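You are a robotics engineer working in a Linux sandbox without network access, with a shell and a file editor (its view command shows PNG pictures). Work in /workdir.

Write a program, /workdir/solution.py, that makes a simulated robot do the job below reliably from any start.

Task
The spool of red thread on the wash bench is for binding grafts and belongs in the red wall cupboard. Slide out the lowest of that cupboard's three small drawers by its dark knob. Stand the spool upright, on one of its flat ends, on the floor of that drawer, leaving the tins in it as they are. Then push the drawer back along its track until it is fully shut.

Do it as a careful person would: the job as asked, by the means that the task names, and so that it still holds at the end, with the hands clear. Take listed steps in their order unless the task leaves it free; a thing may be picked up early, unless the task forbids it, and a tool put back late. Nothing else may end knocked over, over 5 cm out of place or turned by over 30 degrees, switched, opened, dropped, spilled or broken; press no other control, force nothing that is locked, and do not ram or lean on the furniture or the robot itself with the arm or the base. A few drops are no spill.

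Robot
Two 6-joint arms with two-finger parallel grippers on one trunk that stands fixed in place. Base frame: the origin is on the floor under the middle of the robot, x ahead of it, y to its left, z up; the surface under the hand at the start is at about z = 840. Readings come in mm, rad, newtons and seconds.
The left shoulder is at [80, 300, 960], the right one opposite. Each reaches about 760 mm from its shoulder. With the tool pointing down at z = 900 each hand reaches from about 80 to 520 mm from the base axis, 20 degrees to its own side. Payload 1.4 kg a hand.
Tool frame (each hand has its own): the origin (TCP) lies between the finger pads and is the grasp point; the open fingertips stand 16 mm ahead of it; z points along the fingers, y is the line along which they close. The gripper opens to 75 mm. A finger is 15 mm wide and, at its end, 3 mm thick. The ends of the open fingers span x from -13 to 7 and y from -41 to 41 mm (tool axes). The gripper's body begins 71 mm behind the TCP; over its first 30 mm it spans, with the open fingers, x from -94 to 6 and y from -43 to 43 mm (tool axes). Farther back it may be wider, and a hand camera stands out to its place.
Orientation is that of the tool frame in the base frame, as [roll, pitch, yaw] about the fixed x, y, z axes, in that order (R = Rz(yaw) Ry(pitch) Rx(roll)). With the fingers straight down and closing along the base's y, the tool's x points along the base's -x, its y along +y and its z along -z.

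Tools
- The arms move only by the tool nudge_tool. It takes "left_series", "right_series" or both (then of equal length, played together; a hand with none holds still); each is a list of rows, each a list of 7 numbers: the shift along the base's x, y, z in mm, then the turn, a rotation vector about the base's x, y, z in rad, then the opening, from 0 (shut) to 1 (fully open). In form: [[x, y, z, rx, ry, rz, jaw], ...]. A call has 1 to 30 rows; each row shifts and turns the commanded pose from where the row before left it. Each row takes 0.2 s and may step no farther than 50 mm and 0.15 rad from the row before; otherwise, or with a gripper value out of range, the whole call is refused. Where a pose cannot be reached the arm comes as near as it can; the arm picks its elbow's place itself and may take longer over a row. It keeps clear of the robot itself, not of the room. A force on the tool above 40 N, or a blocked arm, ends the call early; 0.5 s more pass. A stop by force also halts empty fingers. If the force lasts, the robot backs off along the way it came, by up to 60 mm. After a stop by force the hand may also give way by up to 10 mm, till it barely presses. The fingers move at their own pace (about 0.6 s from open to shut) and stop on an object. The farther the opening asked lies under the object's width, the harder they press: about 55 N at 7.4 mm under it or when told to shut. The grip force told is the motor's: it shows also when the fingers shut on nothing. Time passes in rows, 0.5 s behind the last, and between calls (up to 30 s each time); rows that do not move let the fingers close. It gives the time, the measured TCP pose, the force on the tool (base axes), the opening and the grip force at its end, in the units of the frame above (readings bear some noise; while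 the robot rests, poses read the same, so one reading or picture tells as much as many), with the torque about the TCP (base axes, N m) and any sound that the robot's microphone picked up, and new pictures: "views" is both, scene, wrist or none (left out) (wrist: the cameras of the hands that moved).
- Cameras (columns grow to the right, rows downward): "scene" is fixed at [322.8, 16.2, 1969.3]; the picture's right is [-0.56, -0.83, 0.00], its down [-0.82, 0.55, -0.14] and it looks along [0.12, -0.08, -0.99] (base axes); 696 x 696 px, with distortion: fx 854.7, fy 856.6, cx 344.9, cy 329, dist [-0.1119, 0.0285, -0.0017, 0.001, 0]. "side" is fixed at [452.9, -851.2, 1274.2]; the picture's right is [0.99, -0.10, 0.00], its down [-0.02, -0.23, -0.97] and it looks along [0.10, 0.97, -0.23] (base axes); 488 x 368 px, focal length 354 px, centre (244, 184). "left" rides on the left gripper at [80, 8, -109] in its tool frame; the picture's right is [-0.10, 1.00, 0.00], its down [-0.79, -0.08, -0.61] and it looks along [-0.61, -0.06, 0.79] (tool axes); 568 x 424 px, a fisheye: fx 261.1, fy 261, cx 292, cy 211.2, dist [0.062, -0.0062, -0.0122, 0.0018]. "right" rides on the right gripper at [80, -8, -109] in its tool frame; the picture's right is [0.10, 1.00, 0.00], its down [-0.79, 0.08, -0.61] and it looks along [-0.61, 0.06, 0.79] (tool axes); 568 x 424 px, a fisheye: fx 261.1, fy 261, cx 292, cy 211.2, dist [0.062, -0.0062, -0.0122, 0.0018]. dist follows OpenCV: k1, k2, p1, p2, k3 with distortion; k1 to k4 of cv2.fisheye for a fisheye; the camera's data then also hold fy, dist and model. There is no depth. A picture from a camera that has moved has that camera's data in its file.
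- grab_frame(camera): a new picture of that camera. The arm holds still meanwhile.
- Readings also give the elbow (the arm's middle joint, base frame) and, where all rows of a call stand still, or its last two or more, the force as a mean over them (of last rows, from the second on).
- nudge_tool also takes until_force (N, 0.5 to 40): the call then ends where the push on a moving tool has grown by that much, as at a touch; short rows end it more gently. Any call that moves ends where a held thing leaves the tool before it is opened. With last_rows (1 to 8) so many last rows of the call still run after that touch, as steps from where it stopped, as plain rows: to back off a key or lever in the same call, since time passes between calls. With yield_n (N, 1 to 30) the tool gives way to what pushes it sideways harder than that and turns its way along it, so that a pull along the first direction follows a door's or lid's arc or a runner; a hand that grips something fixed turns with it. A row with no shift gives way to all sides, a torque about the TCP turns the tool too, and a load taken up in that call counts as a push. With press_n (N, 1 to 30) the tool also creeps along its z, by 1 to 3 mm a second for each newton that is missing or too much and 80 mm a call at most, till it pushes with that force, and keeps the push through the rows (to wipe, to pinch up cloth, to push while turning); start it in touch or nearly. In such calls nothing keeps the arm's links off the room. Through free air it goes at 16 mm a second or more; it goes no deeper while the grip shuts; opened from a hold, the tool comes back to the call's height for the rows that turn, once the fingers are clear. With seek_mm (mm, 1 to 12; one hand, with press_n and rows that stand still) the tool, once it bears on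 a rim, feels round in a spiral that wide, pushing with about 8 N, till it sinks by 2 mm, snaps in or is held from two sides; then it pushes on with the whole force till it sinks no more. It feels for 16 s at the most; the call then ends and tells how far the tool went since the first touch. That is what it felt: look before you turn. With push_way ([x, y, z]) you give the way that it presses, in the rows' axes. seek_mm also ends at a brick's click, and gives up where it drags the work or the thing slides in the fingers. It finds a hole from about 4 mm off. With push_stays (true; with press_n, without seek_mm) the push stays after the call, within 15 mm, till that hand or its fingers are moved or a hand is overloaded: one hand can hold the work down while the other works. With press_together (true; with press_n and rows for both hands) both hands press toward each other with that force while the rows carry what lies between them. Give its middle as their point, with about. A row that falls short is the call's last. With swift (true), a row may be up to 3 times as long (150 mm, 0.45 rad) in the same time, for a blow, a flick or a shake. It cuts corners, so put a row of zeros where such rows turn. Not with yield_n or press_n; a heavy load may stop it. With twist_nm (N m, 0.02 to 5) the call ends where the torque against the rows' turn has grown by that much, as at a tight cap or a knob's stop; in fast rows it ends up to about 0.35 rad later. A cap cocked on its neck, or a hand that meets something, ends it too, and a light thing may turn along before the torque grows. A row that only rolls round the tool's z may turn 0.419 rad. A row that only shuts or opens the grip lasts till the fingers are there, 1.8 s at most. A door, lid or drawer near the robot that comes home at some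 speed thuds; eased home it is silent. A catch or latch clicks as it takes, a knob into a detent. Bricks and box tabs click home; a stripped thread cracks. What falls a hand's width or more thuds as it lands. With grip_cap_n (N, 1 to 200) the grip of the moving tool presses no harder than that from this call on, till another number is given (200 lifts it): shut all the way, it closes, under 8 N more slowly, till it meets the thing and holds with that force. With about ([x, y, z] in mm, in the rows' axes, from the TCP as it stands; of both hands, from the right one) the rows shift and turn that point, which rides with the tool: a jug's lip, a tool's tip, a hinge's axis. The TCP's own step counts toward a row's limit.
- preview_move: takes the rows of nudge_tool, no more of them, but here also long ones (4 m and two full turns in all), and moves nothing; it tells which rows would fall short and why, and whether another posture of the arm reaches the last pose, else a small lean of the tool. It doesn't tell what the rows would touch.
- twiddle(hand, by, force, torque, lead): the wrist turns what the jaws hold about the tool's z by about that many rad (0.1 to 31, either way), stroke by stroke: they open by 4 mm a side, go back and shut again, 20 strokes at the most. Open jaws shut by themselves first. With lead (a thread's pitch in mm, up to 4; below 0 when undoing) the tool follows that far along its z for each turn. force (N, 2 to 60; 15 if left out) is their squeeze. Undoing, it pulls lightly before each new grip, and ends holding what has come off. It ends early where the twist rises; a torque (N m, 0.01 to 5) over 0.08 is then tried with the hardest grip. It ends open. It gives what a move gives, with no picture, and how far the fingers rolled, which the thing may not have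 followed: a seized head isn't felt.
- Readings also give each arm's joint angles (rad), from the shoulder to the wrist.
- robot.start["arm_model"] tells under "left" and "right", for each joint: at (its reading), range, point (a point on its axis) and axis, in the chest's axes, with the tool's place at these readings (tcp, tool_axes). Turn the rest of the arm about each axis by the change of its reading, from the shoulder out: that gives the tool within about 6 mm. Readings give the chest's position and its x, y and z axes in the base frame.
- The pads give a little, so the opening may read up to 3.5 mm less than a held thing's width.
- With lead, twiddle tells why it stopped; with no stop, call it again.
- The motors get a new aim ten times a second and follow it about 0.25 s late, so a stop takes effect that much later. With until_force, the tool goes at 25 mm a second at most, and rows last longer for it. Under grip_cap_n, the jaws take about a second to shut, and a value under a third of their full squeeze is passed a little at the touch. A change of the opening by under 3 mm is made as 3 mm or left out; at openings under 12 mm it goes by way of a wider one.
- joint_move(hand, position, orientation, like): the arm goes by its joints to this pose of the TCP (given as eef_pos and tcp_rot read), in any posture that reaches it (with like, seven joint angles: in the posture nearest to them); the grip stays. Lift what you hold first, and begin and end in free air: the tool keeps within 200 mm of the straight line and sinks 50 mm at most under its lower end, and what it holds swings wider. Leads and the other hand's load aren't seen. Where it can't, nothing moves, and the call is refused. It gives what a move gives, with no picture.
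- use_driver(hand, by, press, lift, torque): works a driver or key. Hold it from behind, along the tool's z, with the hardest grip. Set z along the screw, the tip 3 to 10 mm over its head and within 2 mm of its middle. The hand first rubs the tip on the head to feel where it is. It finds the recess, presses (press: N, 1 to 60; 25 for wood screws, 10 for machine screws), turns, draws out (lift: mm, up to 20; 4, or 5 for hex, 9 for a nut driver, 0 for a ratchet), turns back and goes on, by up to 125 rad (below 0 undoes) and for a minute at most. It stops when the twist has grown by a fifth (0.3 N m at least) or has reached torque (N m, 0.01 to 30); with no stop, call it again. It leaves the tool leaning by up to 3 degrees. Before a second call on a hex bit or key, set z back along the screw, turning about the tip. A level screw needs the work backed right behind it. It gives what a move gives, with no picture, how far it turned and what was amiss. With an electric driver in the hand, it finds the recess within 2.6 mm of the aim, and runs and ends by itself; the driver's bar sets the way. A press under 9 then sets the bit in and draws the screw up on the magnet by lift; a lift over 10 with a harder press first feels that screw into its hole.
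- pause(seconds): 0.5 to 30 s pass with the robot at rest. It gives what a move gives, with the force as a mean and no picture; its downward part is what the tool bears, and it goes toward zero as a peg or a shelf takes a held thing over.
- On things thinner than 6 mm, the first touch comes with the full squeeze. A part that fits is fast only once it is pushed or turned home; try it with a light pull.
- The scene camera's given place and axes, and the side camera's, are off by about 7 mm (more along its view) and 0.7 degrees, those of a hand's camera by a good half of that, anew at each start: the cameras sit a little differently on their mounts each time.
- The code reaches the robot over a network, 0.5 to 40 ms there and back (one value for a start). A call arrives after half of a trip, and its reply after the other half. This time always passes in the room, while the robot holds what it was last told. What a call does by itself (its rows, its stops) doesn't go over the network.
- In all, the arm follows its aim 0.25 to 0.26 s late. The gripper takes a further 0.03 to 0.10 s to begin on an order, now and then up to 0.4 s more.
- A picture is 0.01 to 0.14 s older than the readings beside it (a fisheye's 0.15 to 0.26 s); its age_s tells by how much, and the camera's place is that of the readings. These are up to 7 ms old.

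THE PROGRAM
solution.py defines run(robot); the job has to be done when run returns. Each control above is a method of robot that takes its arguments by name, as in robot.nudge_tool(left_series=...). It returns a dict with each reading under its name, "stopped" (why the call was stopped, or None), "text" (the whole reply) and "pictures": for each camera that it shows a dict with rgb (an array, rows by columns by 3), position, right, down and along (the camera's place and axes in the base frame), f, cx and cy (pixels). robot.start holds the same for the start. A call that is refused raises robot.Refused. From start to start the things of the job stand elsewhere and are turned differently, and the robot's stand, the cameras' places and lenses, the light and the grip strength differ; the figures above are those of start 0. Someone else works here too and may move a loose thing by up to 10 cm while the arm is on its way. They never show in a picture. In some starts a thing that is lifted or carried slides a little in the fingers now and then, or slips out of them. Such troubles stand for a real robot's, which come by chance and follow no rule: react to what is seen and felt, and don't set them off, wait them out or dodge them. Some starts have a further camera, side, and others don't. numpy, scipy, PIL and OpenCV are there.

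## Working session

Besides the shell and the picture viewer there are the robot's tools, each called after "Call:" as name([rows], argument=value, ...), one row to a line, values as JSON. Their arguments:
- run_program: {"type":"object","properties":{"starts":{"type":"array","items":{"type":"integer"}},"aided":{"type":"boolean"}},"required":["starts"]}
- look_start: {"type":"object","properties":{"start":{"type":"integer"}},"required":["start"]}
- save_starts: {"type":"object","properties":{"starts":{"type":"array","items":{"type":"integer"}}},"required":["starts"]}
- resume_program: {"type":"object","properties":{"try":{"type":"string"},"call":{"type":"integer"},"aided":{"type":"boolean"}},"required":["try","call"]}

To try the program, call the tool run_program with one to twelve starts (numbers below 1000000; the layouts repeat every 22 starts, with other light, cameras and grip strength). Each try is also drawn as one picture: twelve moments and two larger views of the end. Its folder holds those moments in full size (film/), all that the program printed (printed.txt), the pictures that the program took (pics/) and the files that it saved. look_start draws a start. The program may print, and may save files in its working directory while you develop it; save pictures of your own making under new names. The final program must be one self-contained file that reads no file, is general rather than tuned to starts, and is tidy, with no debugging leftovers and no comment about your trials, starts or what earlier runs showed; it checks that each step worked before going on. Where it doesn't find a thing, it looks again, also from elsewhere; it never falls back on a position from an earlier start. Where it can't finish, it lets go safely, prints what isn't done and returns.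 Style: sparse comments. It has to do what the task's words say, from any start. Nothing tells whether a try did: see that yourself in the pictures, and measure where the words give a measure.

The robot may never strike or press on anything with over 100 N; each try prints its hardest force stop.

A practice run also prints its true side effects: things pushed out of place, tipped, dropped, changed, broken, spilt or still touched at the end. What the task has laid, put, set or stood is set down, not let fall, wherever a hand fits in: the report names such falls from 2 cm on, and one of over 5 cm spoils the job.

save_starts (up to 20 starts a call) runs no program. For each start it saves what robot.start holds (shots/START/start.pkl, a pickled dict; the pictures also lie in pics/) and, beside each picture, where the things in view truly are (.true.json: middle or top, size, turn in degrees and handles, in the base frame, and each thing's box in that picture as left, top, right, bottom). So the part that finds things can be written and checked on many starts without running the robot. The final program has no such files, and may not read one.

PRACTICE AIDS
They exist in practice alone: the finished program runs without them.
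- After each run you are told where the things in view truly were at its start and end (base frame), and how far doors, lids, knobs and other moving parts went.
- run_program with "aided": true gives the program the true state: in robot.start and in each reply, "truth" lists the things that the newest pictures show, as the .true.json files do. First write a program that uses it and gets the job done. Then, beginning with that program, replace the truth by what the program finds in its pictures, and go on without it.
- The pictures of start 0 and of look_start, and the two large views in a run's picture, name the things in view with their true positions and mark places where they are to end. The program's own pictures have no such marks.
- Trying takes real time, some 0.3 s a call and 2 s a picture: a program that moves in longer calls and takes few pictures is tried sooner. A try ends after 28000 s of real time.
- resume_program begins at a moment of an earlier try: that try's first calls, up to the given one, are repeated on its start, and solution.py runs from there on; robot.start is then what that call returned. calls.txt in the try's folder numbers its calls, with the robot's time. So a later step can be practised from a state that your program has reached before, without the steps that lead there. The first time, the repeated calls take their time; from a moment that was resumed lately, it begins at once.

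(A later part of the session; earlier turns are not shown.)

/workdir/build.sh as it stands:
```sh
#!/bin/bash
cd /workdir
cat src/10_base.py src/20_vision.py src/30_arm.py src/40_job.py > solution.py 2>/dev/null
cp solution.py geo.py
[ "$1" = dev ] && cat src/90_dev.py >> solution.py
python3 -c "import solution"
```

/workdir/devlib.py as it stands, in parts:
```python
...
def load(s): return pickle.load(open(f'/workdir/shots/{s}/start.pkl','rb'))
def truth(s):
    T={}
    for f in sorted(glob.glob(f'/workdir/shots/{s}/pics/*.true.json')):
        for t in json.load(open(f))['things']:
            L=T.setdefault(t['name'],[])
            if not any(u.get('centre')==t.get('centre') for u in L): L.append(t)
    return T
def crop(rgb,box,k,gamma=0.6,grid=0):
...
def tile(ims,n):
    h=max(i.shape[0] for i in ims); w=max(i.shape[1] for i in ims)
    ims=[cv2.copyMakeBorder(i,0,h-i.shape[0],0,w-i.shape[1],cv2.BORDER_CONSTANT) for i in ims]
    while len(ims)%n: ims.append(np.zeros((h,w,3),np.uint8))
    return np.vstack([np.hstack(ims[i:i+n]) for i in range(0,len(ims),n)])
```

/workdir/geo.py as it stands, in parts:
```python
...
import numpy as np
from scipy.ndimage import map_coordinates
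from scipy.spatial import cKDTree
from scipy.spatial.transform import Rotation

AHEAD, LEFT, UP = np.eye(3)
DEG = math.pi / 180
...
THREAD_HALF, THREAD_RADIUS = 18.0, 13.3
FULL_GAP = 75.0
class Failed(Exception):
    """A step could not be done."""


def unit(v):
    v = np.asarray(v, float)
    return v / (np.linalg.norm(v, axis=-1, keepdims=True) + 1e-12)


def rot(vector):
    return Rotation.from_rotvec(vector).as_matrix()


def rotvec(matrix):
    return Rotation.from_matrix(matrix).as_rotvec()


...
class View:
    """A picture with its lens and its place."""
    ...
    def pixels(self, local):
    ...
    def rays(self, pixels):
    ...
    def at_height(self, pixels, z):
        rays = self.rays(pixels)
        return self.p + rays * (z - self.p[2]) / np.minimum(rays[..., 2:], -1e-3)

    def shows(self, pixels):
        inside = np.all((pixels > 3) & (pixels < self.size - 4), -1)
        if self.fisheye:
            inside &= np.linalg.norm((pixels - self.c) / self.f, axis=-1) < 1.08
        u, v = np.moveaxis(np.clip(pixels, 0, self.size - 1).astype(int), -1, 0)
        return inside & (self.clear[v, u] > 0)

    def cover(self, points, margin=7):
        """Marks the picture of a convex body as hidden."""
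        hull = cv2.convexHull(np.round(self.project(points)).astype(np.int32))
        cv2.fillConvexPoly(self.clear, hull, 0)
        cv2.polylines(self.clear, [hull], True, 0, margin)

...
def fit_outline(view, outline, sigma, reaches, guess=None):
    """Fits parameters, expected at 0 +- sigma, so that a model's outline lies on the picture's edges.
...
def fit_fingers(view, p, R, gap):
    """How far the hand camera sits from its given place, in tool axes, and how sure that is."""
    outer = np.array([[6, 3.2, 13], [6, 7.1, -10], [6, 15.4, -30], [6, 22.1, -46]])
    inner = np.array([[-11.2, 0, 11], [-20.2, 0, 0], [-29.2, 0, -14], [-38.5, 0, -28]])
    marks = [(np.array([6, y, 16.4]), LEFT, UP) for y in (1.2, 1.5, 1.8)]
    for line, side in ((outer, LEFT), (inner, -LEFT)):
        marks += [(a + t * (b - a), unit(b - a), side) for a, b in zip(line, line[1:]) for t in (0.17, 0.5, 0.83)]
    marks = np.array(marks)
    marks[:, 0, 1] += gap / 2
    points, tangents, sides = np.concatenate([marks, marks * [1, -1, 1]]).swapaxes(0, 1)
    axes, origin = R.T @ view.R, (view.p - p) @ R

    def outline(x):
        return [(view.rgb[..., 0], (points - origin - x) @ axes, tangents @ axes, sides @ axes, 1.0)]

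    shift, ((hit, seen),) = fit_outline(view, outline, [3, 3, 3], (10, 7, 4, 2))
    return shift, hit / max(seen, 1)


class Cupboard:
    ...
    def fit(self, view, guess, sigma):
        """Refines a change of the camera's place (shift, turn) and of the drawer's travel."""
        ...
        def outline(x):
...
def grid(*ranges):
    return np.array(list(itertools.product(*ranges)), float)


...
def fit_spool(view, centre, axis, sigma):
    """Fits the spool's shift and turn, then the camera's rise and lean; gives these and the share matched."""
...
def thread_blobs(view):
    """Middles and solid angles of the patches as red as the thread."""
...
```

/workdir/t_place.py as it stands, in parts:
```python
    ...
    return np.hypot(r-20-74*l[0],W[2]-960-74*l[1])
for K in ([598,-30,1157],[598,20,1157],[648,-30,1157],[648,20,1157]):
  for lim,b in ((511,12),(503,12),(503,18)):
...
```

View /workdir/tmp/a.png

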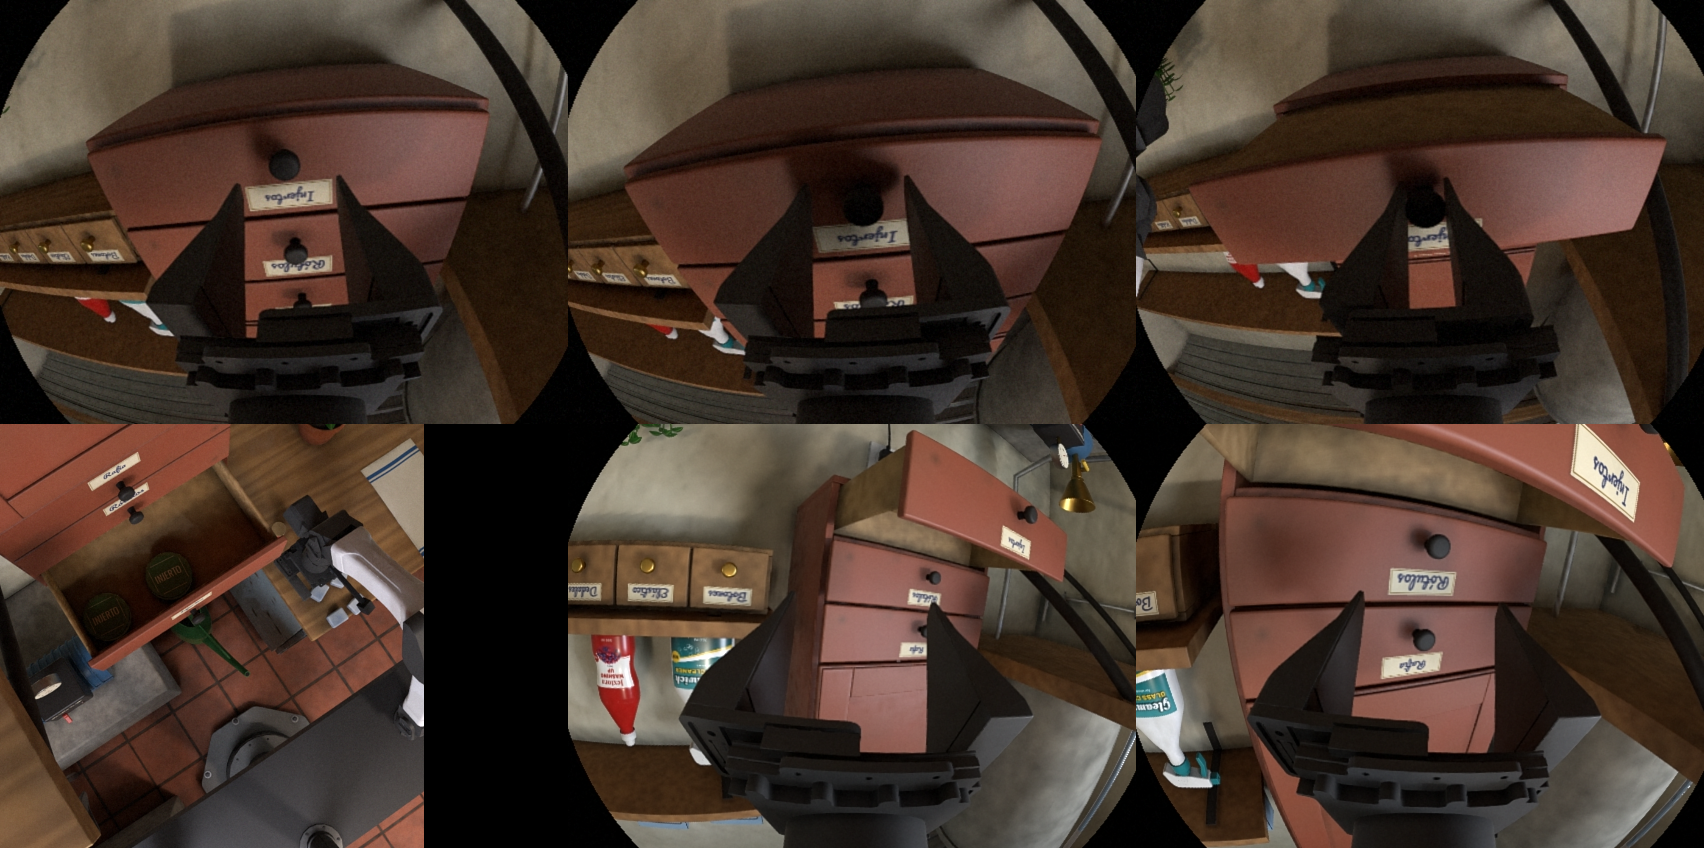

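```bash
cd /workdir && sed -i 's/for K in (\[598,-30,1157\],\[598,20,1157\],\[648,-30,1157\],\[648,20,1157\])/for K in ([592.5,-30,1157],[592.5,20,1157],[642.5,-30,1157],[642.5,20,1157])/' t_place.py && time python3 t_place.py; python3 -c "
from devlib import *
for s in range(22):
    T=truth(s); print(s,T['grafting drawer'][0]['handles'][0],T['thread spool'][0]['centre'] if 'thread spool' in T else None,[t['centre'][:2] for t in T.get('soap tablet',[])], 'side' in load(s)['pictures'], [k for k in T if k not in ('grafting drawer','thread spool','soap tablet')] if s<2 else '')
"
```

```text
[592.5, -30, 1157] 511 12
   45 [-99.0]   50 [-2.4, 20.0, -77.0, -110.0]   55 [4.3, 5.0, -53.0, -100.0]   60 [12.7, 0.0, -31.0, -90.0]   65 [9.9, 0.0, -29.0, -90.0]   70 [8.8, 0.0, -27.0, -90.0]   75 [6.9, 0.0, -25.0, -90.0]   80 [0.1, 10.0, -19.0, -90.0]   85 [-1.2, 0.0, -87.0, -90.0]   90 [-1.0, 0.0, -87.0, -120.0]
[592.5, -30, 1157] 503 12
   45 [-99.0]   50 [-4.6, 10.0, -91.0, -120.0]   55 [-0.8, 15.0, -57.0, -110.0]   60 [8.9, 10.0, -29.0, -90.0]   65 [9.9, 0.0, -29.0, -90.0]   70 [8.8, 0.0, -27.0, -90.0]   75 [6.9, 0.0, -25.0, -90.0]   80 [0.1, 10.0, -19.0, -90.0]   85 [-1.2, 0.0, -87.0, -90.0]   90 [-1.0, 0.0, -87.0, -120.0]
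[592.5, -30, 1157] 503 18
   45 [-99.0]   50 [-3.5, 0.0, -95.0, -120.0]   55 [0.6, 10.0, -53.0, -100.0]   60 [9.7, 0.0, -33.0, -90.0]   65 [8.9, 0.0, -29.0, -90.0]   70 [7.3, 0.0, -27.0, -90.0]   75 [2.8, 5.0, -23.0, -90.0]   80 [-1.2, 5.0, -23.0, -100.0]   85 [-1.2, 0.0, -87.0, -90.0]   90 [-1.0, 0.0, -87.0, -120.0]
[592.5, 20, 1157] 511 12
   45 [-99.0]   50 [-5.9, 30.0, -95.0, -120.0]   55 [-2.4, 20.0, -65.0, -110.0]   60 [4.3, 20.0, -33.0, -90.0]   65 [9.9, 0.0, -29.0, -90.0]   70 [8.8, 0.0, -27.0, -90.0]   75 [6.9, 0.0, -25.0, -90.0]   80 [0.1, 10.0, -19.0, -90.0]   85 [-1.2, 0.0, -87.0, -90.0]   90 [-1.0, 0.0, -87.0, -120.0]
[592.5, 20, 1157] 503 12
   45 [-99.0]   50 [-99.0]   55 [-2.7, 0.0, -95.0, -120.0]   60 [0.4, 10.0, -49.0, -100.0]   65 [8.1, 5.0, -27.0, -90.0]   70 [8.8, 0.0, -27.0, -90.0]   75 [6.9, 0.0, -25.0, -90.0]   80 [0.1, 10.0, -19.0, -90.0]   85 [-1.2, 0.0, -87.0, -90.0]   90 [-1.0, 0.0, -87.0, -120.0]
[592.5, 20, 1157] 503 18
   45 [-99.0]   50 [-99.0]   55 [-2.7, 0.0, -95.0, -110.0]   60 [-1.1, 10.0, -43.0, -100.0]   65 [8.9, 0.0, -29.0, -90.0]   70 [7.3, 0.0, -27.0, -90.0]   75 [2.8, 5.0, -23.0, -90.0]   80 [-1.2, 5.0, -23.0, -100.0]   85 [-1.2, 0.0, -87.0, -90.0]   90 [-1.0, 0.0, -87.0, -120.0]
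[642.5, -30, 1157] 511 12
   45 [-99.0]   50 [-99.0]   55 [-4.2, 10.0, -89.0, -120.0]   60 [-1.6, 0.0, -75.0, -110.0]   65 [1.9, 5.0, -31.0, -100.0]   70 [8.8, 0.0, -27.0, -90.0]   75 [6.9, 0.0, -25.0, -90.0]   80 [0.1, 10.0, -19.0, -90.0]   85 [-1.2, 0.0, -87.0, -90.0]   90 [-1.0, 0.0, -87.0, -120.0]
[642.5, -30, 1157] 503 12
   45 [-99.0]   50 [-99.0]   55 [-99.0]   60 [-2.3, 0.0, -93.0, -120.0]   65 [-1.7, 0.0, -71.0, -90.0]   70 [8.8, 0.0, -27.0, -90.0]   75 [6.9, 0.0, -25.0, -90.0]   80 [0.1, 10.0, -19.0, -90.0]   85 [-1.2, 0.0, -87.0, -90.0]   90 [-1.0, 0.0, -87.0, -120.0]
[642.5, -30, 1157] 503 18
   45 [-99.0]   50 [-99.0]   55 [-4.2, 20.0, -95.0, -120.0]   60 [-1.6, 0.0, -75.0, -110.0]   65 [-1.5, 5.0, -37.0, -100.0]   70 [7.3, 0.0, -27.0, -90.0]   75 [2.8, 5.0, -23.0, -90.0]   80 [-1.2, 5.0, -23.0, -100.0]   85 [-1.2, 0.0, -87.0, -90.0]   90 [-1.0, 0.0, -87.0, -120.0]
[642.5, 20, 1157] 511 12
   45 [-99.0]   50 [-99.0]   55 [-99.0]   60 [-2.3, 0.0, -93.0, -120.0]   65 [-1.7, 0.0, -71.0, -90.0]   70 [4.8, 0.0, -31.0, -100.0]   75 [6.9, 0.0, -25.0, -90.0]   80 [0.1, 10.0, -19.0, -90.0]   85 [-1.2, 0.0, -87.0, -90.0]   90 [-1.0, 0.0, -87.0, -120.0]
[642.5, 20, 1157] 503 12
   45 [-99.0]   50 [-99.0]   55 [-99.0]   60 [-3.3, 30.0, -87.0, -120.0]   65 [-1.7, 0.0, -91.0, -120.0]   70 [-1.1, 20.0, -27.0, -100.0]   75 [6.9, 0.0, -25.0, -90.0]   80 [0.1, 10.0, -19.0, -90.0]   85 [-1.2, 0.0, -87.0, -90.0]   90 [-1.0, 0.0, -87.0, -120.0]
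[642.5, 20, 1157] 503 18
   45 [-99.0]   50 [-99.0]   55 [-99.0]   60 [-3.3, 30.0, -87.0, -120.0]   65 [-1.7, 0.0, -71.0, -100.0]   70 [0.7, 5.0, -29.0, -100.0]   75 [2.8, 5.0, -23.0, -90.0]   80 [-1.2, 5.0, -23.0, -100.0]   85 [-1.2, 0.0, -87.0, -90.0]   90 [-1.0, 0.0, -87.0, -120.0]
0 [598.0, -30.0, 1157.0] [549.0, -297.0, 862.0] [[393.0, -300.0], [393.0, -355.0], [323.0, -300.0], [323.0, -355.0]] True ['well pump switch', 'priming cock', 'peg drawer', 'dish cloth', 'pot of basil', 'suction valve']
1 [598.0, 20.0, 1157.0] [658.0, -311.0, 862.0] [[390.0, -317.0], [460.0, -317.0], [390.0, -372.0], [460.0, -372.0]] True ['well pump switch', 'priming cock', 'peg drawer', 'dish cloth', 'pot of basil']
2 [598.0, 20.0, 1157.0] [645.0, -303.0, 862.0] [[435.0, -305.0], [435.0, -250.0], [505.0, -305.0], [505.0, -250.0]] True 
3 [598.0, 20.0, 1157.0] [590.0, -206.0, 862.0] [[390.0, -274.0], [460.0, -274.0], [390.0, -219.0], [460.0, -219.0]] True 
4 [598.0, 20.0, 1157.0] [679.0, -305.0, 862.0] [[420.0, -305.0], [420.0, -250.0], [490.0, -305.0], [490.0, -250.0]] True 
5 [598.0, 20.0, 1157.0] [536.0, -266.0, 862.0] [[424.0, -305.0], [354.0, -305.0], [424.0, -250.0], [354.0, -250.0]] True 
6 [598.0, 20.0, 1157.0] [476.0, -237.0, 862.0] [[409.0, -305.0], [409.0, -250.0], [339.0, -305.0], [339.0, -250.0]] True 
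7 [598.0, 20.0, 1157.0] [682.0, -296.0, 862.0] [[390.0, -331.0], [460.0, -331.0], [390.0, -386.0], [460.0, -386.0]] True 
8 [598.0, 20.0, 1157.0] [727.0, -216.0, 862.0] [[483.0, -305.0], [483.0, -250.0], [553.0, -305.0], [553.0, -250.0]] True 
9 [598.0, 20.0, 1157.0] [625.0, -248.0, 862.0] [[425.0, -305.0], [355.0, -305.0], [425.0, -250.0], [355.0, -250.0]] True 
10 [648.0, -30.0, 1157.0] [637.0, -320.0, 862.0] [[440.0, -414.0], [510.0, -414.0], [440.0, -469.0], [510.0, -469.0]] True 
11 [648.0, -30.0, 1157.0] [584.0, -263.0, 862.0] [[440.0, -363.0], [440.0, -418.0], [510.0, -363.0]] True 
12 [598.0, 20.0, 1157.0] [602.0, -219.0, 862.0] [[443.0, -305.0], [443.0, -250.0], [513.0, -305.0], [513.0, -250.0]] True 
13 [598.0, -30.0, 1157.0] [779.0, -279.0, 862.0] [[545.0, -300.0], [545.0, -355.0], [615.0, -300.0], [615.0, -355.0]] True 
14 [598.0, 20.0, 1157.0] [617.0, -254.0, 862.0] [[390.0, -294.0], [390.0, -349.0], [460.0, -294.0], [460.0, -349.0]] True 
15 [598.0, 20.0, 1157.0] [668.0, -288.0, 862.0] [[427.0, -305.0], [427.0, -250.0], [497.0, -305.0], [497.0, -250.0]] True 
16 [598.0, 20.0, 1157.0] [518.0, -217.0, 862.0] [[390.0, -282.0], [390.0, -337.0], [460.0, -282.0], [460.0, -337.0]] True 
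17 [648.0, 20.0, 1157.0] [750.0, -241.0, 862.0] [[583.0, -305.0], [583.0, -250.0], [653.0, -305.0], [653.0, -250.0]] True 
18 [648.0, -30.0, 1157.0] [657.0, -292.0, 862.0] [[440.0, -334.0], [440.0, -389.0], [510.0, -334.0], [510.0, -389.0]] True 
19 [648.0, 20.0, 1157.0] [760.0, -250.0, 862.0] [[606.0, -305.0], [606.0, -250.0], [676.0, -305.0], [676.0, -250.0]] True 
20 [598.0, 20.0, 1157.0] [713.0, -324.0, 862.0] [[390.0, -353.0], [460.0, -353.0], [390.0, -408.0], [460.0, -408.0]] True 
21 [598.0, -30.0, 1157.0] [578.0, -300.0, 862.0] [[445.0, -300.0], [445.0, -355.0], [515.0, -300.0], [515.0, -355.0]] True 
real	0m20.119s
user	0m18.924s
sys	0m0.143s
```

```bash
cd /workdir && cat > src/30_arm.py <<'EOF'


def hand_parts(gap):
    """The two fingers and the gripper's body as point sets in tool axes."""
    profile = ((16, 3, -8), (5, 5, -16), (-10, 7, -27), (-20, 11, -33), (-30, 15.5, -40), (-40, 20, -55),
               (-50, 23, -90), (-62, 24, -94))
    finger = np.array([[x, gap / 2 + y, z] for z, thick, back in profile for x in (7, back) for y in (0, thick)])
    return finger, finger * [1, -1, 1], grid((6, -20, -94), np.linspace(-43, 43, 5), (-62, -70, -78, -86))


def hand_points(gap):
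    """Points on the right hand, its wrist and its camera, in tool axes."""
    wrist = [[-44 + 29 * math.cos(a), 29 * math.sin(a), z] for a in (-1.5, -0.7, 0, 0.7, 1.5) for z in range(-190, -80, 20)]
    stalk = grid(range(-15, 80, 8), (-12, 4), (-127, -118))
    camera = [89, -9, -121] + 12.5 * grid((-1, 0, 1), (-1, 1), (-1, 0, 1)) @ rot(-0.66 * LEFT).T
    return np.concatenate([*hand_parts(gap), wrist, stalk, camera])


class Arm:
    """One arm. Its poses are the true ones as far as known: the readings with bias and twist applied."""

    def __init__(self, robot, side):
        self.robot, self.side = robot, side
        self.base = np.array([60.0, 300.0 if side == "left" else -300.0, robot.start["chest position"][2]])
        self.bias, self.twist = np.zeros(3), np.eye(3)
        self.read(robot.start)
        self.command, self.trim = (self.read_p, self.read_R), np.zeros(6)
        self.jaw = min(self.gap / FULL_GAP, 1.0)
        view = View(robot.start["pictures"][side])
        self.given_mount = (view.p - self.read_p) @ self.read_R
        self.mounts = []
        self.calibrate(view)

    def read(self, reply):
        self.read_p = np.array(reply[self.side + "_eef_pos"], float)
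        self.read_R = Rotation.from_euler("xyz", reply[self.side + "_tcp_rot"]).as_matrix()
        self.gap = reply[self.side + "_finger_gap"]
        self.force = np.array(reply[self.side + "_contact_force"], float)

    @property
    def p(self):
        return self.read_p + self.bias

    @property
    def R(self):
        return self.twist @ self.read_R

    @property
    def mount(self):
        return self.given_mount + (np.median(self.mounts, 0) if self.mounts else 0)

    def calibrate(self, view):
        if self.gap > 50:
            shift, share = fit_fingers(view, self.read_p, self.read_R, self.gap)
            if share > 0.7:
                self.mounts.append(shift)

    def look(self):
        view = View(self.robot.grab_frame(camera=self.side)["pictures"][self.side])
        self.calibrate(view)
        view.p, view.R = self.p + self.R @ self.mount, self.twist @ view.R
        for part in hand_parts(self.gap):
            view.cover(self.p + part @ self.R.T)
        return view

    def correct(self, shift, turn):
        """Takes over a change of the camera's place."""
        eye = self.p + self.R @ self.mount + shift
        self.twist = rot(turn) @ self.twist
        self.bias = eye - self.R @ self.mount - self.read_p

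    def posture(self, p, R):
        """Elbow and wrist for a tool pose, and the room left to the joints' limits in mm."""
        R = self.twist.T @ R
        centre = p - self.bias - R @ [44, 0, 166.5] - self.base
        outward = unit(centre * [1, 1, 0])
        normal = np.cross(UP, outward)
        link = unit(R[:, 2] - (R[:, 2] @ normal) * normal)
        wrist = centre - 74 * link - 20 * outward
        span, slope = np.linalg.norm(wrist), math.atan2(wrist @ outward, wrist[2])
        upper = slope - math.acos(np.clip((span ** 2 + 264 ** 2 - 252.3 ** 2) / (2 * 264 * span), -1, 1))
        elbow = 264 * (math.sin(upper) * outward + math.cos(upper) * UP)
        forearm = wrist - elbow
        bend = math.atan2(np.cross(forearm, link) @ normal, forearm @ link) - 0.24
        roll = math.acos(np.clip(R[:, 0] @ np.cross(normal, link), -1, 1))
        slack = min(1.536 - abs(bend), 1.53 - abs(math.asin(R[:, 2] @ normal)), 2.06 - roll)
        shoulder = self.base + 20 * outward + self.bias
        return shoulder + elbow, shoulder + wrist, min(516.3 - span, span - 200, 100 * slack)

    def send(self, rows, **options):
        for first in range(0, len(rows), 30):
            series = [[*map(float, row), float(self.jaw)] for row in rows[first:first + 30]]
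            reply = self.robot.nudge_tool(**{self.side + "_series": series}, **options)
            self.read(reply)
            if reply["stopped"]:
                self.command, self.trim = (self.read_p, self.read_R), np.zeros(6)
                raise Stopped(reply["stopped"])

    def move(self, *poses, pace=30.0):
        """Goes smoothly through poses, at most pace mm a row."""
        points, turns = [self.command[0]], [self.command[1]]
        for p, R in poses:
            points.append(p - self.bias + self.trim[:3])
            turns.append(rot(self.trim[3:]) @ self.twist.T @ R)
        turns = Rotation.from_matrix(turns)
        lengths = np.maximum(np.linalg.norm(np.diff(points, axis=0), axis=1), 300 * (turns[1:] * turns[:-1].inv()).magnitude())
        marks = np.r_[0, np.cumsum(lengths + 1e-3)]
        t = np.linspace(0, 1, math.ceil(1.5 * marks[-1] / pace) + 1)
        along = np.minimum(marks[-1] * t * t * (3 - 2 * t), marks[-1])
        path, axes = interp1d(marks, points, axis=0)(along), Slerp(marks, turns)(along)
        rows = np.c_[np.diff(path, axis=0), (axes[1:] * axes[:-1].inv()).as_rotvec()]
        self.command = points[-1], turns[-1].as_matrix()
        self.send([*rows, np.zeros(6)])

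    def travel(self, *poses):
        self.trim = np.zeros(6)
        self.move(*poses)

    def adjust(self, p, R):
        """Leads the command by what the soft joints leave over; gives that miss in mm."""
        miss = np.r_[p - self.p, rotvec(R @ self.R.T)]
        limit = np.repeat([16, 4 * DEG], 3)
        self.trim = np.clip(self.trim + 0.8 * miss, -limit, limit)
        return max(np.linalg.norm(miss[:3]), 100 * np.linalg.norm(miss[3:]))

    def settle(self, p, R, tolerance=2.0, pace=12.0):
        for _ in range(7):
            self.move((p, R), pace=pace)
            trim = self.trim
            if self.adjust(p, R) < tolerance:
                self.trim = trim
                return

    def grip(self, gap):
        self.jaw = gap / FULL_GAP
        self.send(np.zeros((4, 6)))
EOF
python3 - <<'EOF'
import re
s=open('/workdir/src/10_base.py').read()
s=s.replace("from scipy.ndimage import map_coordinates","from scipy.interpolate import interp1d\nfrom scipy.ndimage import map_coordinates").replace("import Rotation\n","import Rotation, Slerp\n")
s=s.replace('''    """A step could not be done."""
''','''    """A step could not be done."""


class Stopped(Failed):
    """The robot ended a move early."""
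''')
open('/workdir/src/10_base.py','w').write(s)
EOF
touch src/40_job.py; ./build.sh; cat > t_arm.py <<'EOF'
from geo import *
from devlib import *
class Rb: pass
for s in range(40):
    r=Rb(); r.start=load(s); out=[]
    for side in ('left','right'):
        a=Arm(r,side); v=View(r.start['pictures'][side])
        sh,q=fit_fingers(v,a.read_p,a.read_R,a.gap); out.append((sh.round(1).tolist(),round(q,2)))
    print(s,out)
print(a.posture(a.p,a.R),r.start['right_elbow'])
print(hand_points(30)[-18:].round(0).tolist())
EOF
python3 t_arm.py
```

```text
0 [([-1.7, 2.1, 2.6], np.float64(0.6)), ([-2.2, -0.4, -3.7], np.float64(0.36))]
1 [([-1.8, 0.4, -1.8], np.float64(0.22)), ([-2.8, 1.7, 2.0], np.float64(0.66))]
2 [([-0.1, 1.1, -2.6], np.float64(0.47)), ([-0.8, -2.0, -0.1], np.float64(0.99))]
3 [([-1.8, 2.6, 0.0], np.float64(0.34)), ([0.2, 0.4, -1.2], np.float64(0.5))]
4 [([0.9, 0.4, 1.6], np.float64(0.48)), ([-4.1, 3.0, 1.7], np.float64(0.84))]
5 [([2.9, -2.2, -0.3], np.float64(0.62)), ([-4.5, 1.6, 8.1], np.float64(0.93))]
6 [([0.1, -1.5, -2.6], np.float64(0.54)), ([3.1, 3.1, 5.4], np.float64(0.86))]
7 [([-0.9, 1.3, -0.1], np.float64(0.32)), ([-1.8, -2.3, 4.7], np.float64(0.81))]
8 [([4.9, -0.9, 0.9], np.float64(0.63)), ([0.7, 0.0, 0.1], np.float64(0.16))]
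9 [([-1.0, -1.6, -3.7], np.float64(0.65)), ([-2.3, -1.8, 6.1], np.float64(0.93))]
10 [([-1.3, 0.4, -2.6], np.float64(0.71)), ([2.8, -2.3, -5.7], np.float64(0.77))]
11 [([1.8, -0.1, 3.7], np.float64(0.65)), ([-2.8, -4.3, 3.0], np.float64(0.78))]
12 [([-0.6, -1.1, -1.0], np.float64(0.33)), ([4.0, 1.7, -1.6], np.float64(0.9))]
13 [([-1.1, 2.1, -1.2], np.float64(0.22)), ([1.2, 2.2, 0.8], np.float64(0.89))]
14 [([1.6, -1.2, -3.2], np.float64(0.64)), ([-0.5, 0.7, 2.6], np.float64(0.73))]
15 [([0.4, -0.9, -3.1], np.float64(0.41)), ([-1.1, 1.1, 4.8], np.float64(0.93))]
16 [([1.8, 0.6, 1.8], np.float64(0.62)), ([2.0, -3.2, 2.2], np.float64(0.86))]
17 [([0.8, 1.5, 1.8], np.float64(0.44)), ([2.0, 1.0, 0.8], np.float64(0.1))]
18 [([1.8, 1.3, -0.7], np.float64(0.71)), ([1.4, 2.2, 0.5], np.float64(0.83))]
19 [([-3.4, -0.4, -2.4], np.float64(0.5)), ([6.1, -1.4, -1.3], np.float64(0.95))]
20 [([1.1, -2.3, 2.5], np.float64(0.62)), ([-3.9, -3.0, 5.6], np.float64(0.75))]
21 [([-2.9, -0.4, -3.3], np.float64(0.56)), ([-0.5, 0.1, 1.7], np.float64(0.3))]
22 [([1.2, 3.0, -1.9], np.float64(0.64)), ([-4.1, -0.7, 5.0], np.float64(0.67))]
23 [([0.0, -1.0, -2.1], np.float64(0.39)), ([1.8, 2.2, -0.7], np.float64(0.78))]
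24 [([-0.4, 1.3, 1.0], np.float64(0.15)), ([-3.9, -0.4, 3.8], np.float64(0.95))]
25 [([0.1, 1.4, 0.6], np.float64(0.44)), ([-0.1, 2.6, 5.9], np.float64(0.77))]
26 [([0.1, -4.0, 0.7], np.float64(0.51)), ([-5.1, -3.4, 2.9], np.float64(0.85))]
27 [([0.1, 0.6, -0.1], np.float64(0.3)), ([-3.8, 2.2, 2.0], np.float64(0.95))]
28 [([2.1, -1.3, -1.2], np.float64(0.36)), ([-0.9, 1.4, 1.6], np.float64(0.86))]
29 [([-0.2, 0.3, -2.5], np.float64(0.29)), ([-5.5, -0.2, 3.0], np.float64(0.82))]
30 [([0.5, 0.2, 0.6], np.float64(0.19)), ([-1.3, -2.3, 6.6], np.float64(0.9))]
31 [([-3.6, 1.7, -0.3], np.float64(0.52)), ([-2.0, 0.7, 3.6], np.float64(0.92))]
32 [([-0.7, 0.2, -1.1], np.float64(0.4)), ([-0.6, 5.4, 6.2], np.float64(0.81))]
33 [([1.1, -1.1, -1.0], np.float64(0.46)), ([-2.2, 2.8, 5.0], np.float64(0.79))]
34 [([-0.7, 1.5, -2.3], np.float64(0.23)), ([-6.5, 1.9, 1.8], np.float64(0.94))]
35 [([-1.2, -1.4, -2.5], np.float64(0.38)), ([-2.9, 4.2, 6.3], np.float64(0.87))]
36 [([-1.2, 1.1, -2.0], np.float64(0.16)), ([-2.1, 1.6, 0.9], np.float64(0.83))]
37 [([0.4, 1.3, 0.3], np.float64(0.29)), ([-0.9, -2.6, 4.5], np.float64(0.98))]
38 [([-0.3, -2.4, -2.9], np.float64(0.47)), ([-3.4, -1.5, 4.4], np.float64(0.87))]
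39 [([1.8, 0.2, 2.1], np.float64(0.71)), ([-2.8, 2.3, -0.8], np.float64(0.95))]
(array([ 198.9307087 , -300.27951788, 1195.79348664]), array([ 441.18880225, -300.76692249, 1125.32314857]), 49.830816469070726) [199.1, -299.8, 1195.9]
[[87.0, -22.0, -139.0], [79.0, -22.0, -129.0], [71.0, -22.0, -119.0], [87.0, 4.0, -139.0], [79.0, 4.0, -129.0], [71.0, 4.0, -119.0], [97.0, -22.0, -131.0], [89.0, -22.0, -121.0], [81.0, -22.0, -111.0], [97.0, 4.0, -131.0], [89.0, 4.0, -121.0], [81.0, 4.0, -111.0], [107.0, -22.0, -123.0], [99.0, -22.0, -113.0], [91.0, -22.0, -103.0], [107.0, 4.0, -123.0], [99.0, 4.0, -113.0], [91.0, 4.0, -103.0]]
```

```bash
cd /workdir && cat >> devlib.py <<'EOF'
def overlay(G,view,outline,x,box=None,k=2,gamma=0.6):
    rgb=np.clip(view.rgb,0,255).astype(np.uint8)
    P=[view.pixels(g[1]) for g in outline(x)]
    if box is None: box=(0,0,rgb.shape[1],rgb.shape[0])
    if box=='auto':
        A=np.concatenate(P); lo=np.maximum(A.min(0)-25,0).astype(int); hi=np.minimum(A.max(0)+25,view.size).astype(int); box=(*lo,*hi)
    im=crop(rgb,box,k,gamma)
    for g,p in zip(outline(x),P):
        ok=view.shows(p)*g[4]
        for (u,v),o in zip(p,ok): cv2.circle(im,(int((u-box[0]+.5)*k),int((v-box[1]+.5)*k)),1 if k<4 else 2,(0,255,0) if o else (255,128,0),-1)
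    return im
def spy(G):
    f=G.fit_outline; last=[]
    def g(view,outline,*a,**k):
        r=f(view,outline,*a,**k); last.append((view,outline,r[0])); return r
    G.fit_outline=g; return last
EOF
cat > t_arm.py <<'EOF'
import geo
from geo import *
from devlib import *
last=spy(geo)
class Rb: pass
ims=[]
for s in (5,2,19,10):
    r=Rb(); r.start=load(s)
    a=Arm(r,'right'); ims.append(overlay(geo,*last[-1],box=(150,150,440,330),k=3))
cv2.imwrite('tmp/a.png',tile(ims,2))
EOF
python3 t_arm.py
```

```text
(no output)
```

View /workdir/tmp/a.png

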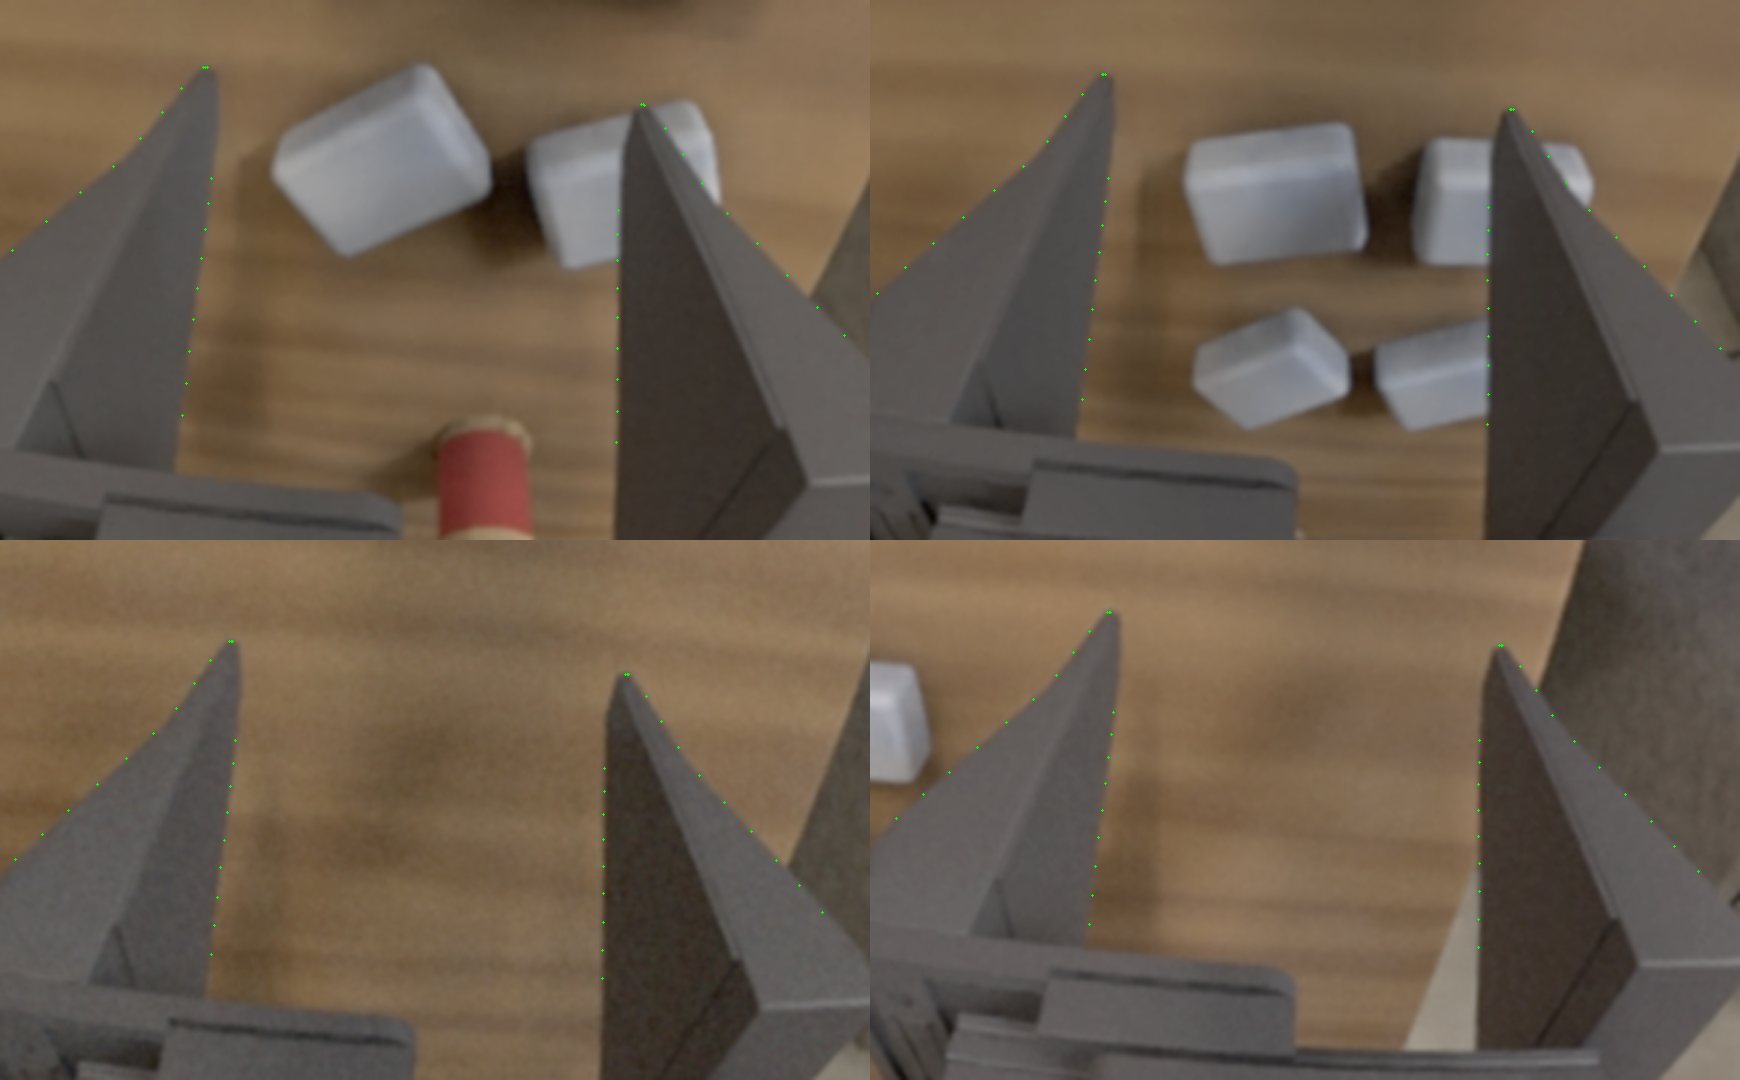

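```bash
cd /workdir && python3 - <<'EOF'
s=open('src/20_vision.py').read()
s=s.replace("marks[:, 0, 1] += gap / 2\n","marks[:, 0, 1] += gap / 2 + 0.7\n")
s=s.replace('''    shift, ((hit, seen),) = fit_outline(view, outline, [3, 3, 3], (10, 7, 4, 2))
    return shift, hit / max(seen, 1)
''','''    guesses = grid((-5, 0, 5), (-4, 0, 4), (0,)) @ axes.T
    fits = [fit_outline(view, outline, [4, 4, 4], (8, 6, 4, 2), guess) for guess in guesses]
    shift, ((hit, seen),) = max(fits, key=lambda fit: fit[1][0, 0])
    return shift, hit / max(seen, 1)
''')
open('src/20_vision.py','w').write(s)
EOF
./build.sh; cat > t_arm.py <<'EOF'
from geo import *
from devlib import *
import time,pickle
class Rb: pass
A=[];t=time.time()
for s in range(40):
    r=Rb(); r.start=load(s); out=[]
    for side in ('left','right'):
        a=Arm(r,side); v=View(r.start['pictures'][side])
        sh,q=fit_fingers(v,a.read_p,a.read_R,a.gap); out.append([*sh,q])
    A.append(out)
A=np.array(A); print((time.time()-t)/160)
for i in (0,1):
    g=A[:,i,3]>.7; print(A[:,i,3].round(2),A[g,i,:3].mean(0),A[g,i,:3].std(0))
print(A[0])
for run in ('003','005'):
  for tag,c,o in pickle.load(open(f'runs/{run}_start0/log.pkl','rb')):
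    if c in('left','right'):
        v=View(o['pictures'][c]); 
        r.start=load(0); a=Arm(r,c); v0=View(r.start['pictures'][c]); R=v.R@v0.R.T@a.read_R; p=v.p-R@a.given_mount
        print(tag,c,[(g,*[np.round(z,2).tolist() for z in fit_fingers(v,p,R,g)]) for g in (75,52.7)])
EOF
python3 t_arm.py
```

```text
0.03413855880498886
[0.59 0.41 0.51 0.43 0.51 0.6  0.51 0.42 0.58 0.65 0.71 0.65 0.53 0.65
 0.63 0.48 0.62 0.45 0.69 0.48 0.62 0.61 0.63 0.42 0.48 0.43 0.51 0.67
 0.5  0.48 0.57 0.55 0.64 0.58 0.41 0.6  0.52 0.43 0.58 0.71] [ 1.70105028  0.47838692 -2.75801919] [1.59188982 0.13523293 2.40036575]
[0.63 0.68 0.99 0.8  0.83 0.93 0.86 0.82 0.89 0.92 0.76 0.78 0.9  0.9
 0.74 0.9  0.88 0.95 0.82 0.95 0.74 0.29 0.63 0.78 0.96 0.78 0.84 0.95
 0.87 0.82 0.88 0.93 0.81 0.81 0.95 0.87 0.83 0.98 0.88 0.95] [-0.19594806  0.13252705  0.46405402] [2.99970842 2.95686772 3.22996625]
[[-0.46699271  2.23893121  0.58156999  0.58517416]
 [-4.58029246 -1.99333583  0.11893886  0.62634639]]
look0 left [(75, [-0.22, 2.37, 0.55], 0.82), (52.7, [-2.73, -5.1, -2.13], 0.27)]
look1 left [(75, [-0.34, 2.31, 0.78], 0.98), (52.7, [-2.54, -8.07, 4.52], 0.54)]
look2 left [(75, [-0.39, 2.29, 0.97], 1.0), (52.7, [-1.0, -8.6, 1.96], 0.54)]
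look3 left [(75, [-0.36, 2.29, 0.7], 0.95), (52.7, [-4.16, -7.17, 6.32], 0.55)]
shut left [(75, [0.52, -2.25, -0.36], 0.07), (52.7, [0.09, 1.79, 0.63], 0.1)]
half left [(75, [7.19, -4.45, 2.03], 0.33), (52.7, [1.07, 6.06, -1.16], 0.59)]
sp0 right [(75, [-4.65, -1.96, 0.38], 1.0), (52.7, [-1.18, -0.52, -0.45], 0.03)]
sp1 right [(75, [-4.75, -2.0, 0.08], 1.0), (52.7, [1.62, -1.14, 0.73], 0.04)]
look3 left [(75, [0.8, -8.21, -0.83], 0.55), (52.7, [-0.62, 2.22, 1.38], 0.93)]
look4 left [(75, [3.45, -5.32, -1.03], 0.33), (52.7, [-0.71, 2.23, 1.59], 0.95)]
look5 left [(75, [3.22, -7.02, -4.89], 0.47), (52.7, [-0.66, 2.23, 1.44], 0.95)]
gripped left [(75, [1.1, 0.28, -0.49], 0.11), (52.7, [1.35, 0.38, 3.4], 0.17)]
open left [(75, [3.93, 0.28, 2.29], 0.11), (52.7, [-1.92, -0.66, 0.66], 0.15)]
back left [(75, [1.49, -8.28, -2.31], 0.55), (52.7, [0.45, 2.36, -0.47], 1.0)]
above left [(75, [-0.34, 2.32, 0.67], 0.96), (52.7, [-2.27, -8.14, 3.93], 0.49)]
above right [(75, [-4.68, -2.05, 0.05], 0.99), (52.7, [-0.53, -7.04, -2.16], 0.31)]
above right [(75, [-4.67, -2.03, 0.14], 1.0), (52.7, [3.09, -1.66, 2.56], 0.14)]
above right [(75, [-4.63, -2.03, 0.29], 0.9), (52.7, [0.92, -3.51, 0.75], 0.19)]
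```

```bash
cd /workdir && cat > t_sp.py <<'EOF'
import geo,pickle
from geo import *
from devlib import *
last=spy(geo)
L=pickle.load(open('runs/003_start0/log.pkl','rb'))
pics=[(L[7][2]['pictures']['right'],0),(L[8][2]['pictures']['right'],0)]+[(load(s)['pictures']['right'],s) for s in (5,6,16,28)]
ims=[]
for pic,s in pics:
    v=View(pic); sp=np.array(truth(s)['thread spool'][0]['centre'])
    B=thread_blobs(v); print([(m.round(0),round(a,4)) for m,a in B])
    if not B: continue
    m,a=B[0]; ray=v.rays(m); c=v.at_height(m,862)
    d=math.sqrt(2*THREAD_RADIUS*2*THREAD_HALF*math.sqrt(1-ray[2]**2)/a); c2=v.p+ray*d
    print('plane',c.round(0),'size',c2.round(0),'true',sp)
    x,q=fit_spool(v,c2,UP,[30,30,30,.1,.1,0,0,0,0]); print((c2+x[:3]).round(1),np.degrees(x[3:5]).round(1),q,'dist',np.linalg.norm(c2+x[:3]-v.p),np.linalg.norm(sp-v.p))
    im=overlay(geo,*last[-1],box='auto',k=6); ims.append(im)
cv2.imwrite('tmp/a.png',tile(ims,3))
EOF
python3 t_sp.py
```

```text
[(array([303.,  60.]), np.float64(0.0138))]
plane [ 530. -294.  862.] size [ 562. -292.  842.] true [ 549. -297.  862.]
[ 542.9 -292.8  861.2] [ 1.7 -2.1] 1.0 dist 217.29032108088285 222.0757078115479
[(array([301., 109.]), np.float64(0.026))]
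plane [ 522. -295.  862.] size [ 555. -293.  850.] true [ 549. -297.  862.]
[ 544.  -293.4  858.6] [ 1.8 -3.8] 1.0 dist 173.14251172701333 176.68664352463088
[(array([310., 311.]), np.float64(0.0111))]
plane [ 541. -265.  862.] size [ 550. -263.  856.] true [ 536. -266.  862.]
[ 524.5 -268.3  879.1] [ 1.7 -5.2] 1.0 dist 238.52455447141514 257.15398110859576
[(array([336., 268.]), np.float64(0.0084))]
plane [ 472. -254.  862.] size [ 537. -231.  807.] true [ 476. -237.  862.]
[ 554.  -225.1  795.4] [-0.9 -0.9] 0.5555555555555556 dist 318.9823777947297 217.22596529881042
[(array([352., 303.]), np.float64(0.0027))]
plane [ 523. -234.  862.] size [ 763. -145.  707.] true [ 518. -217.  862.]
[ 759.5 -143.   702.3] [ 2.6 -0.1] 0.4722222222222222 dist 555.051851218882 257.15926971431537
[(array([339., 260.]), np.float64(0.0083))]
plane [ 462. -253.  862.] size [ 529. -229.  801.] true [ 476. -237.  862.]
[ 535.3 -225.9  800.4] [-0.6 -1.1] 0.5 dist 301.77261084881707 217.05773425519763
```

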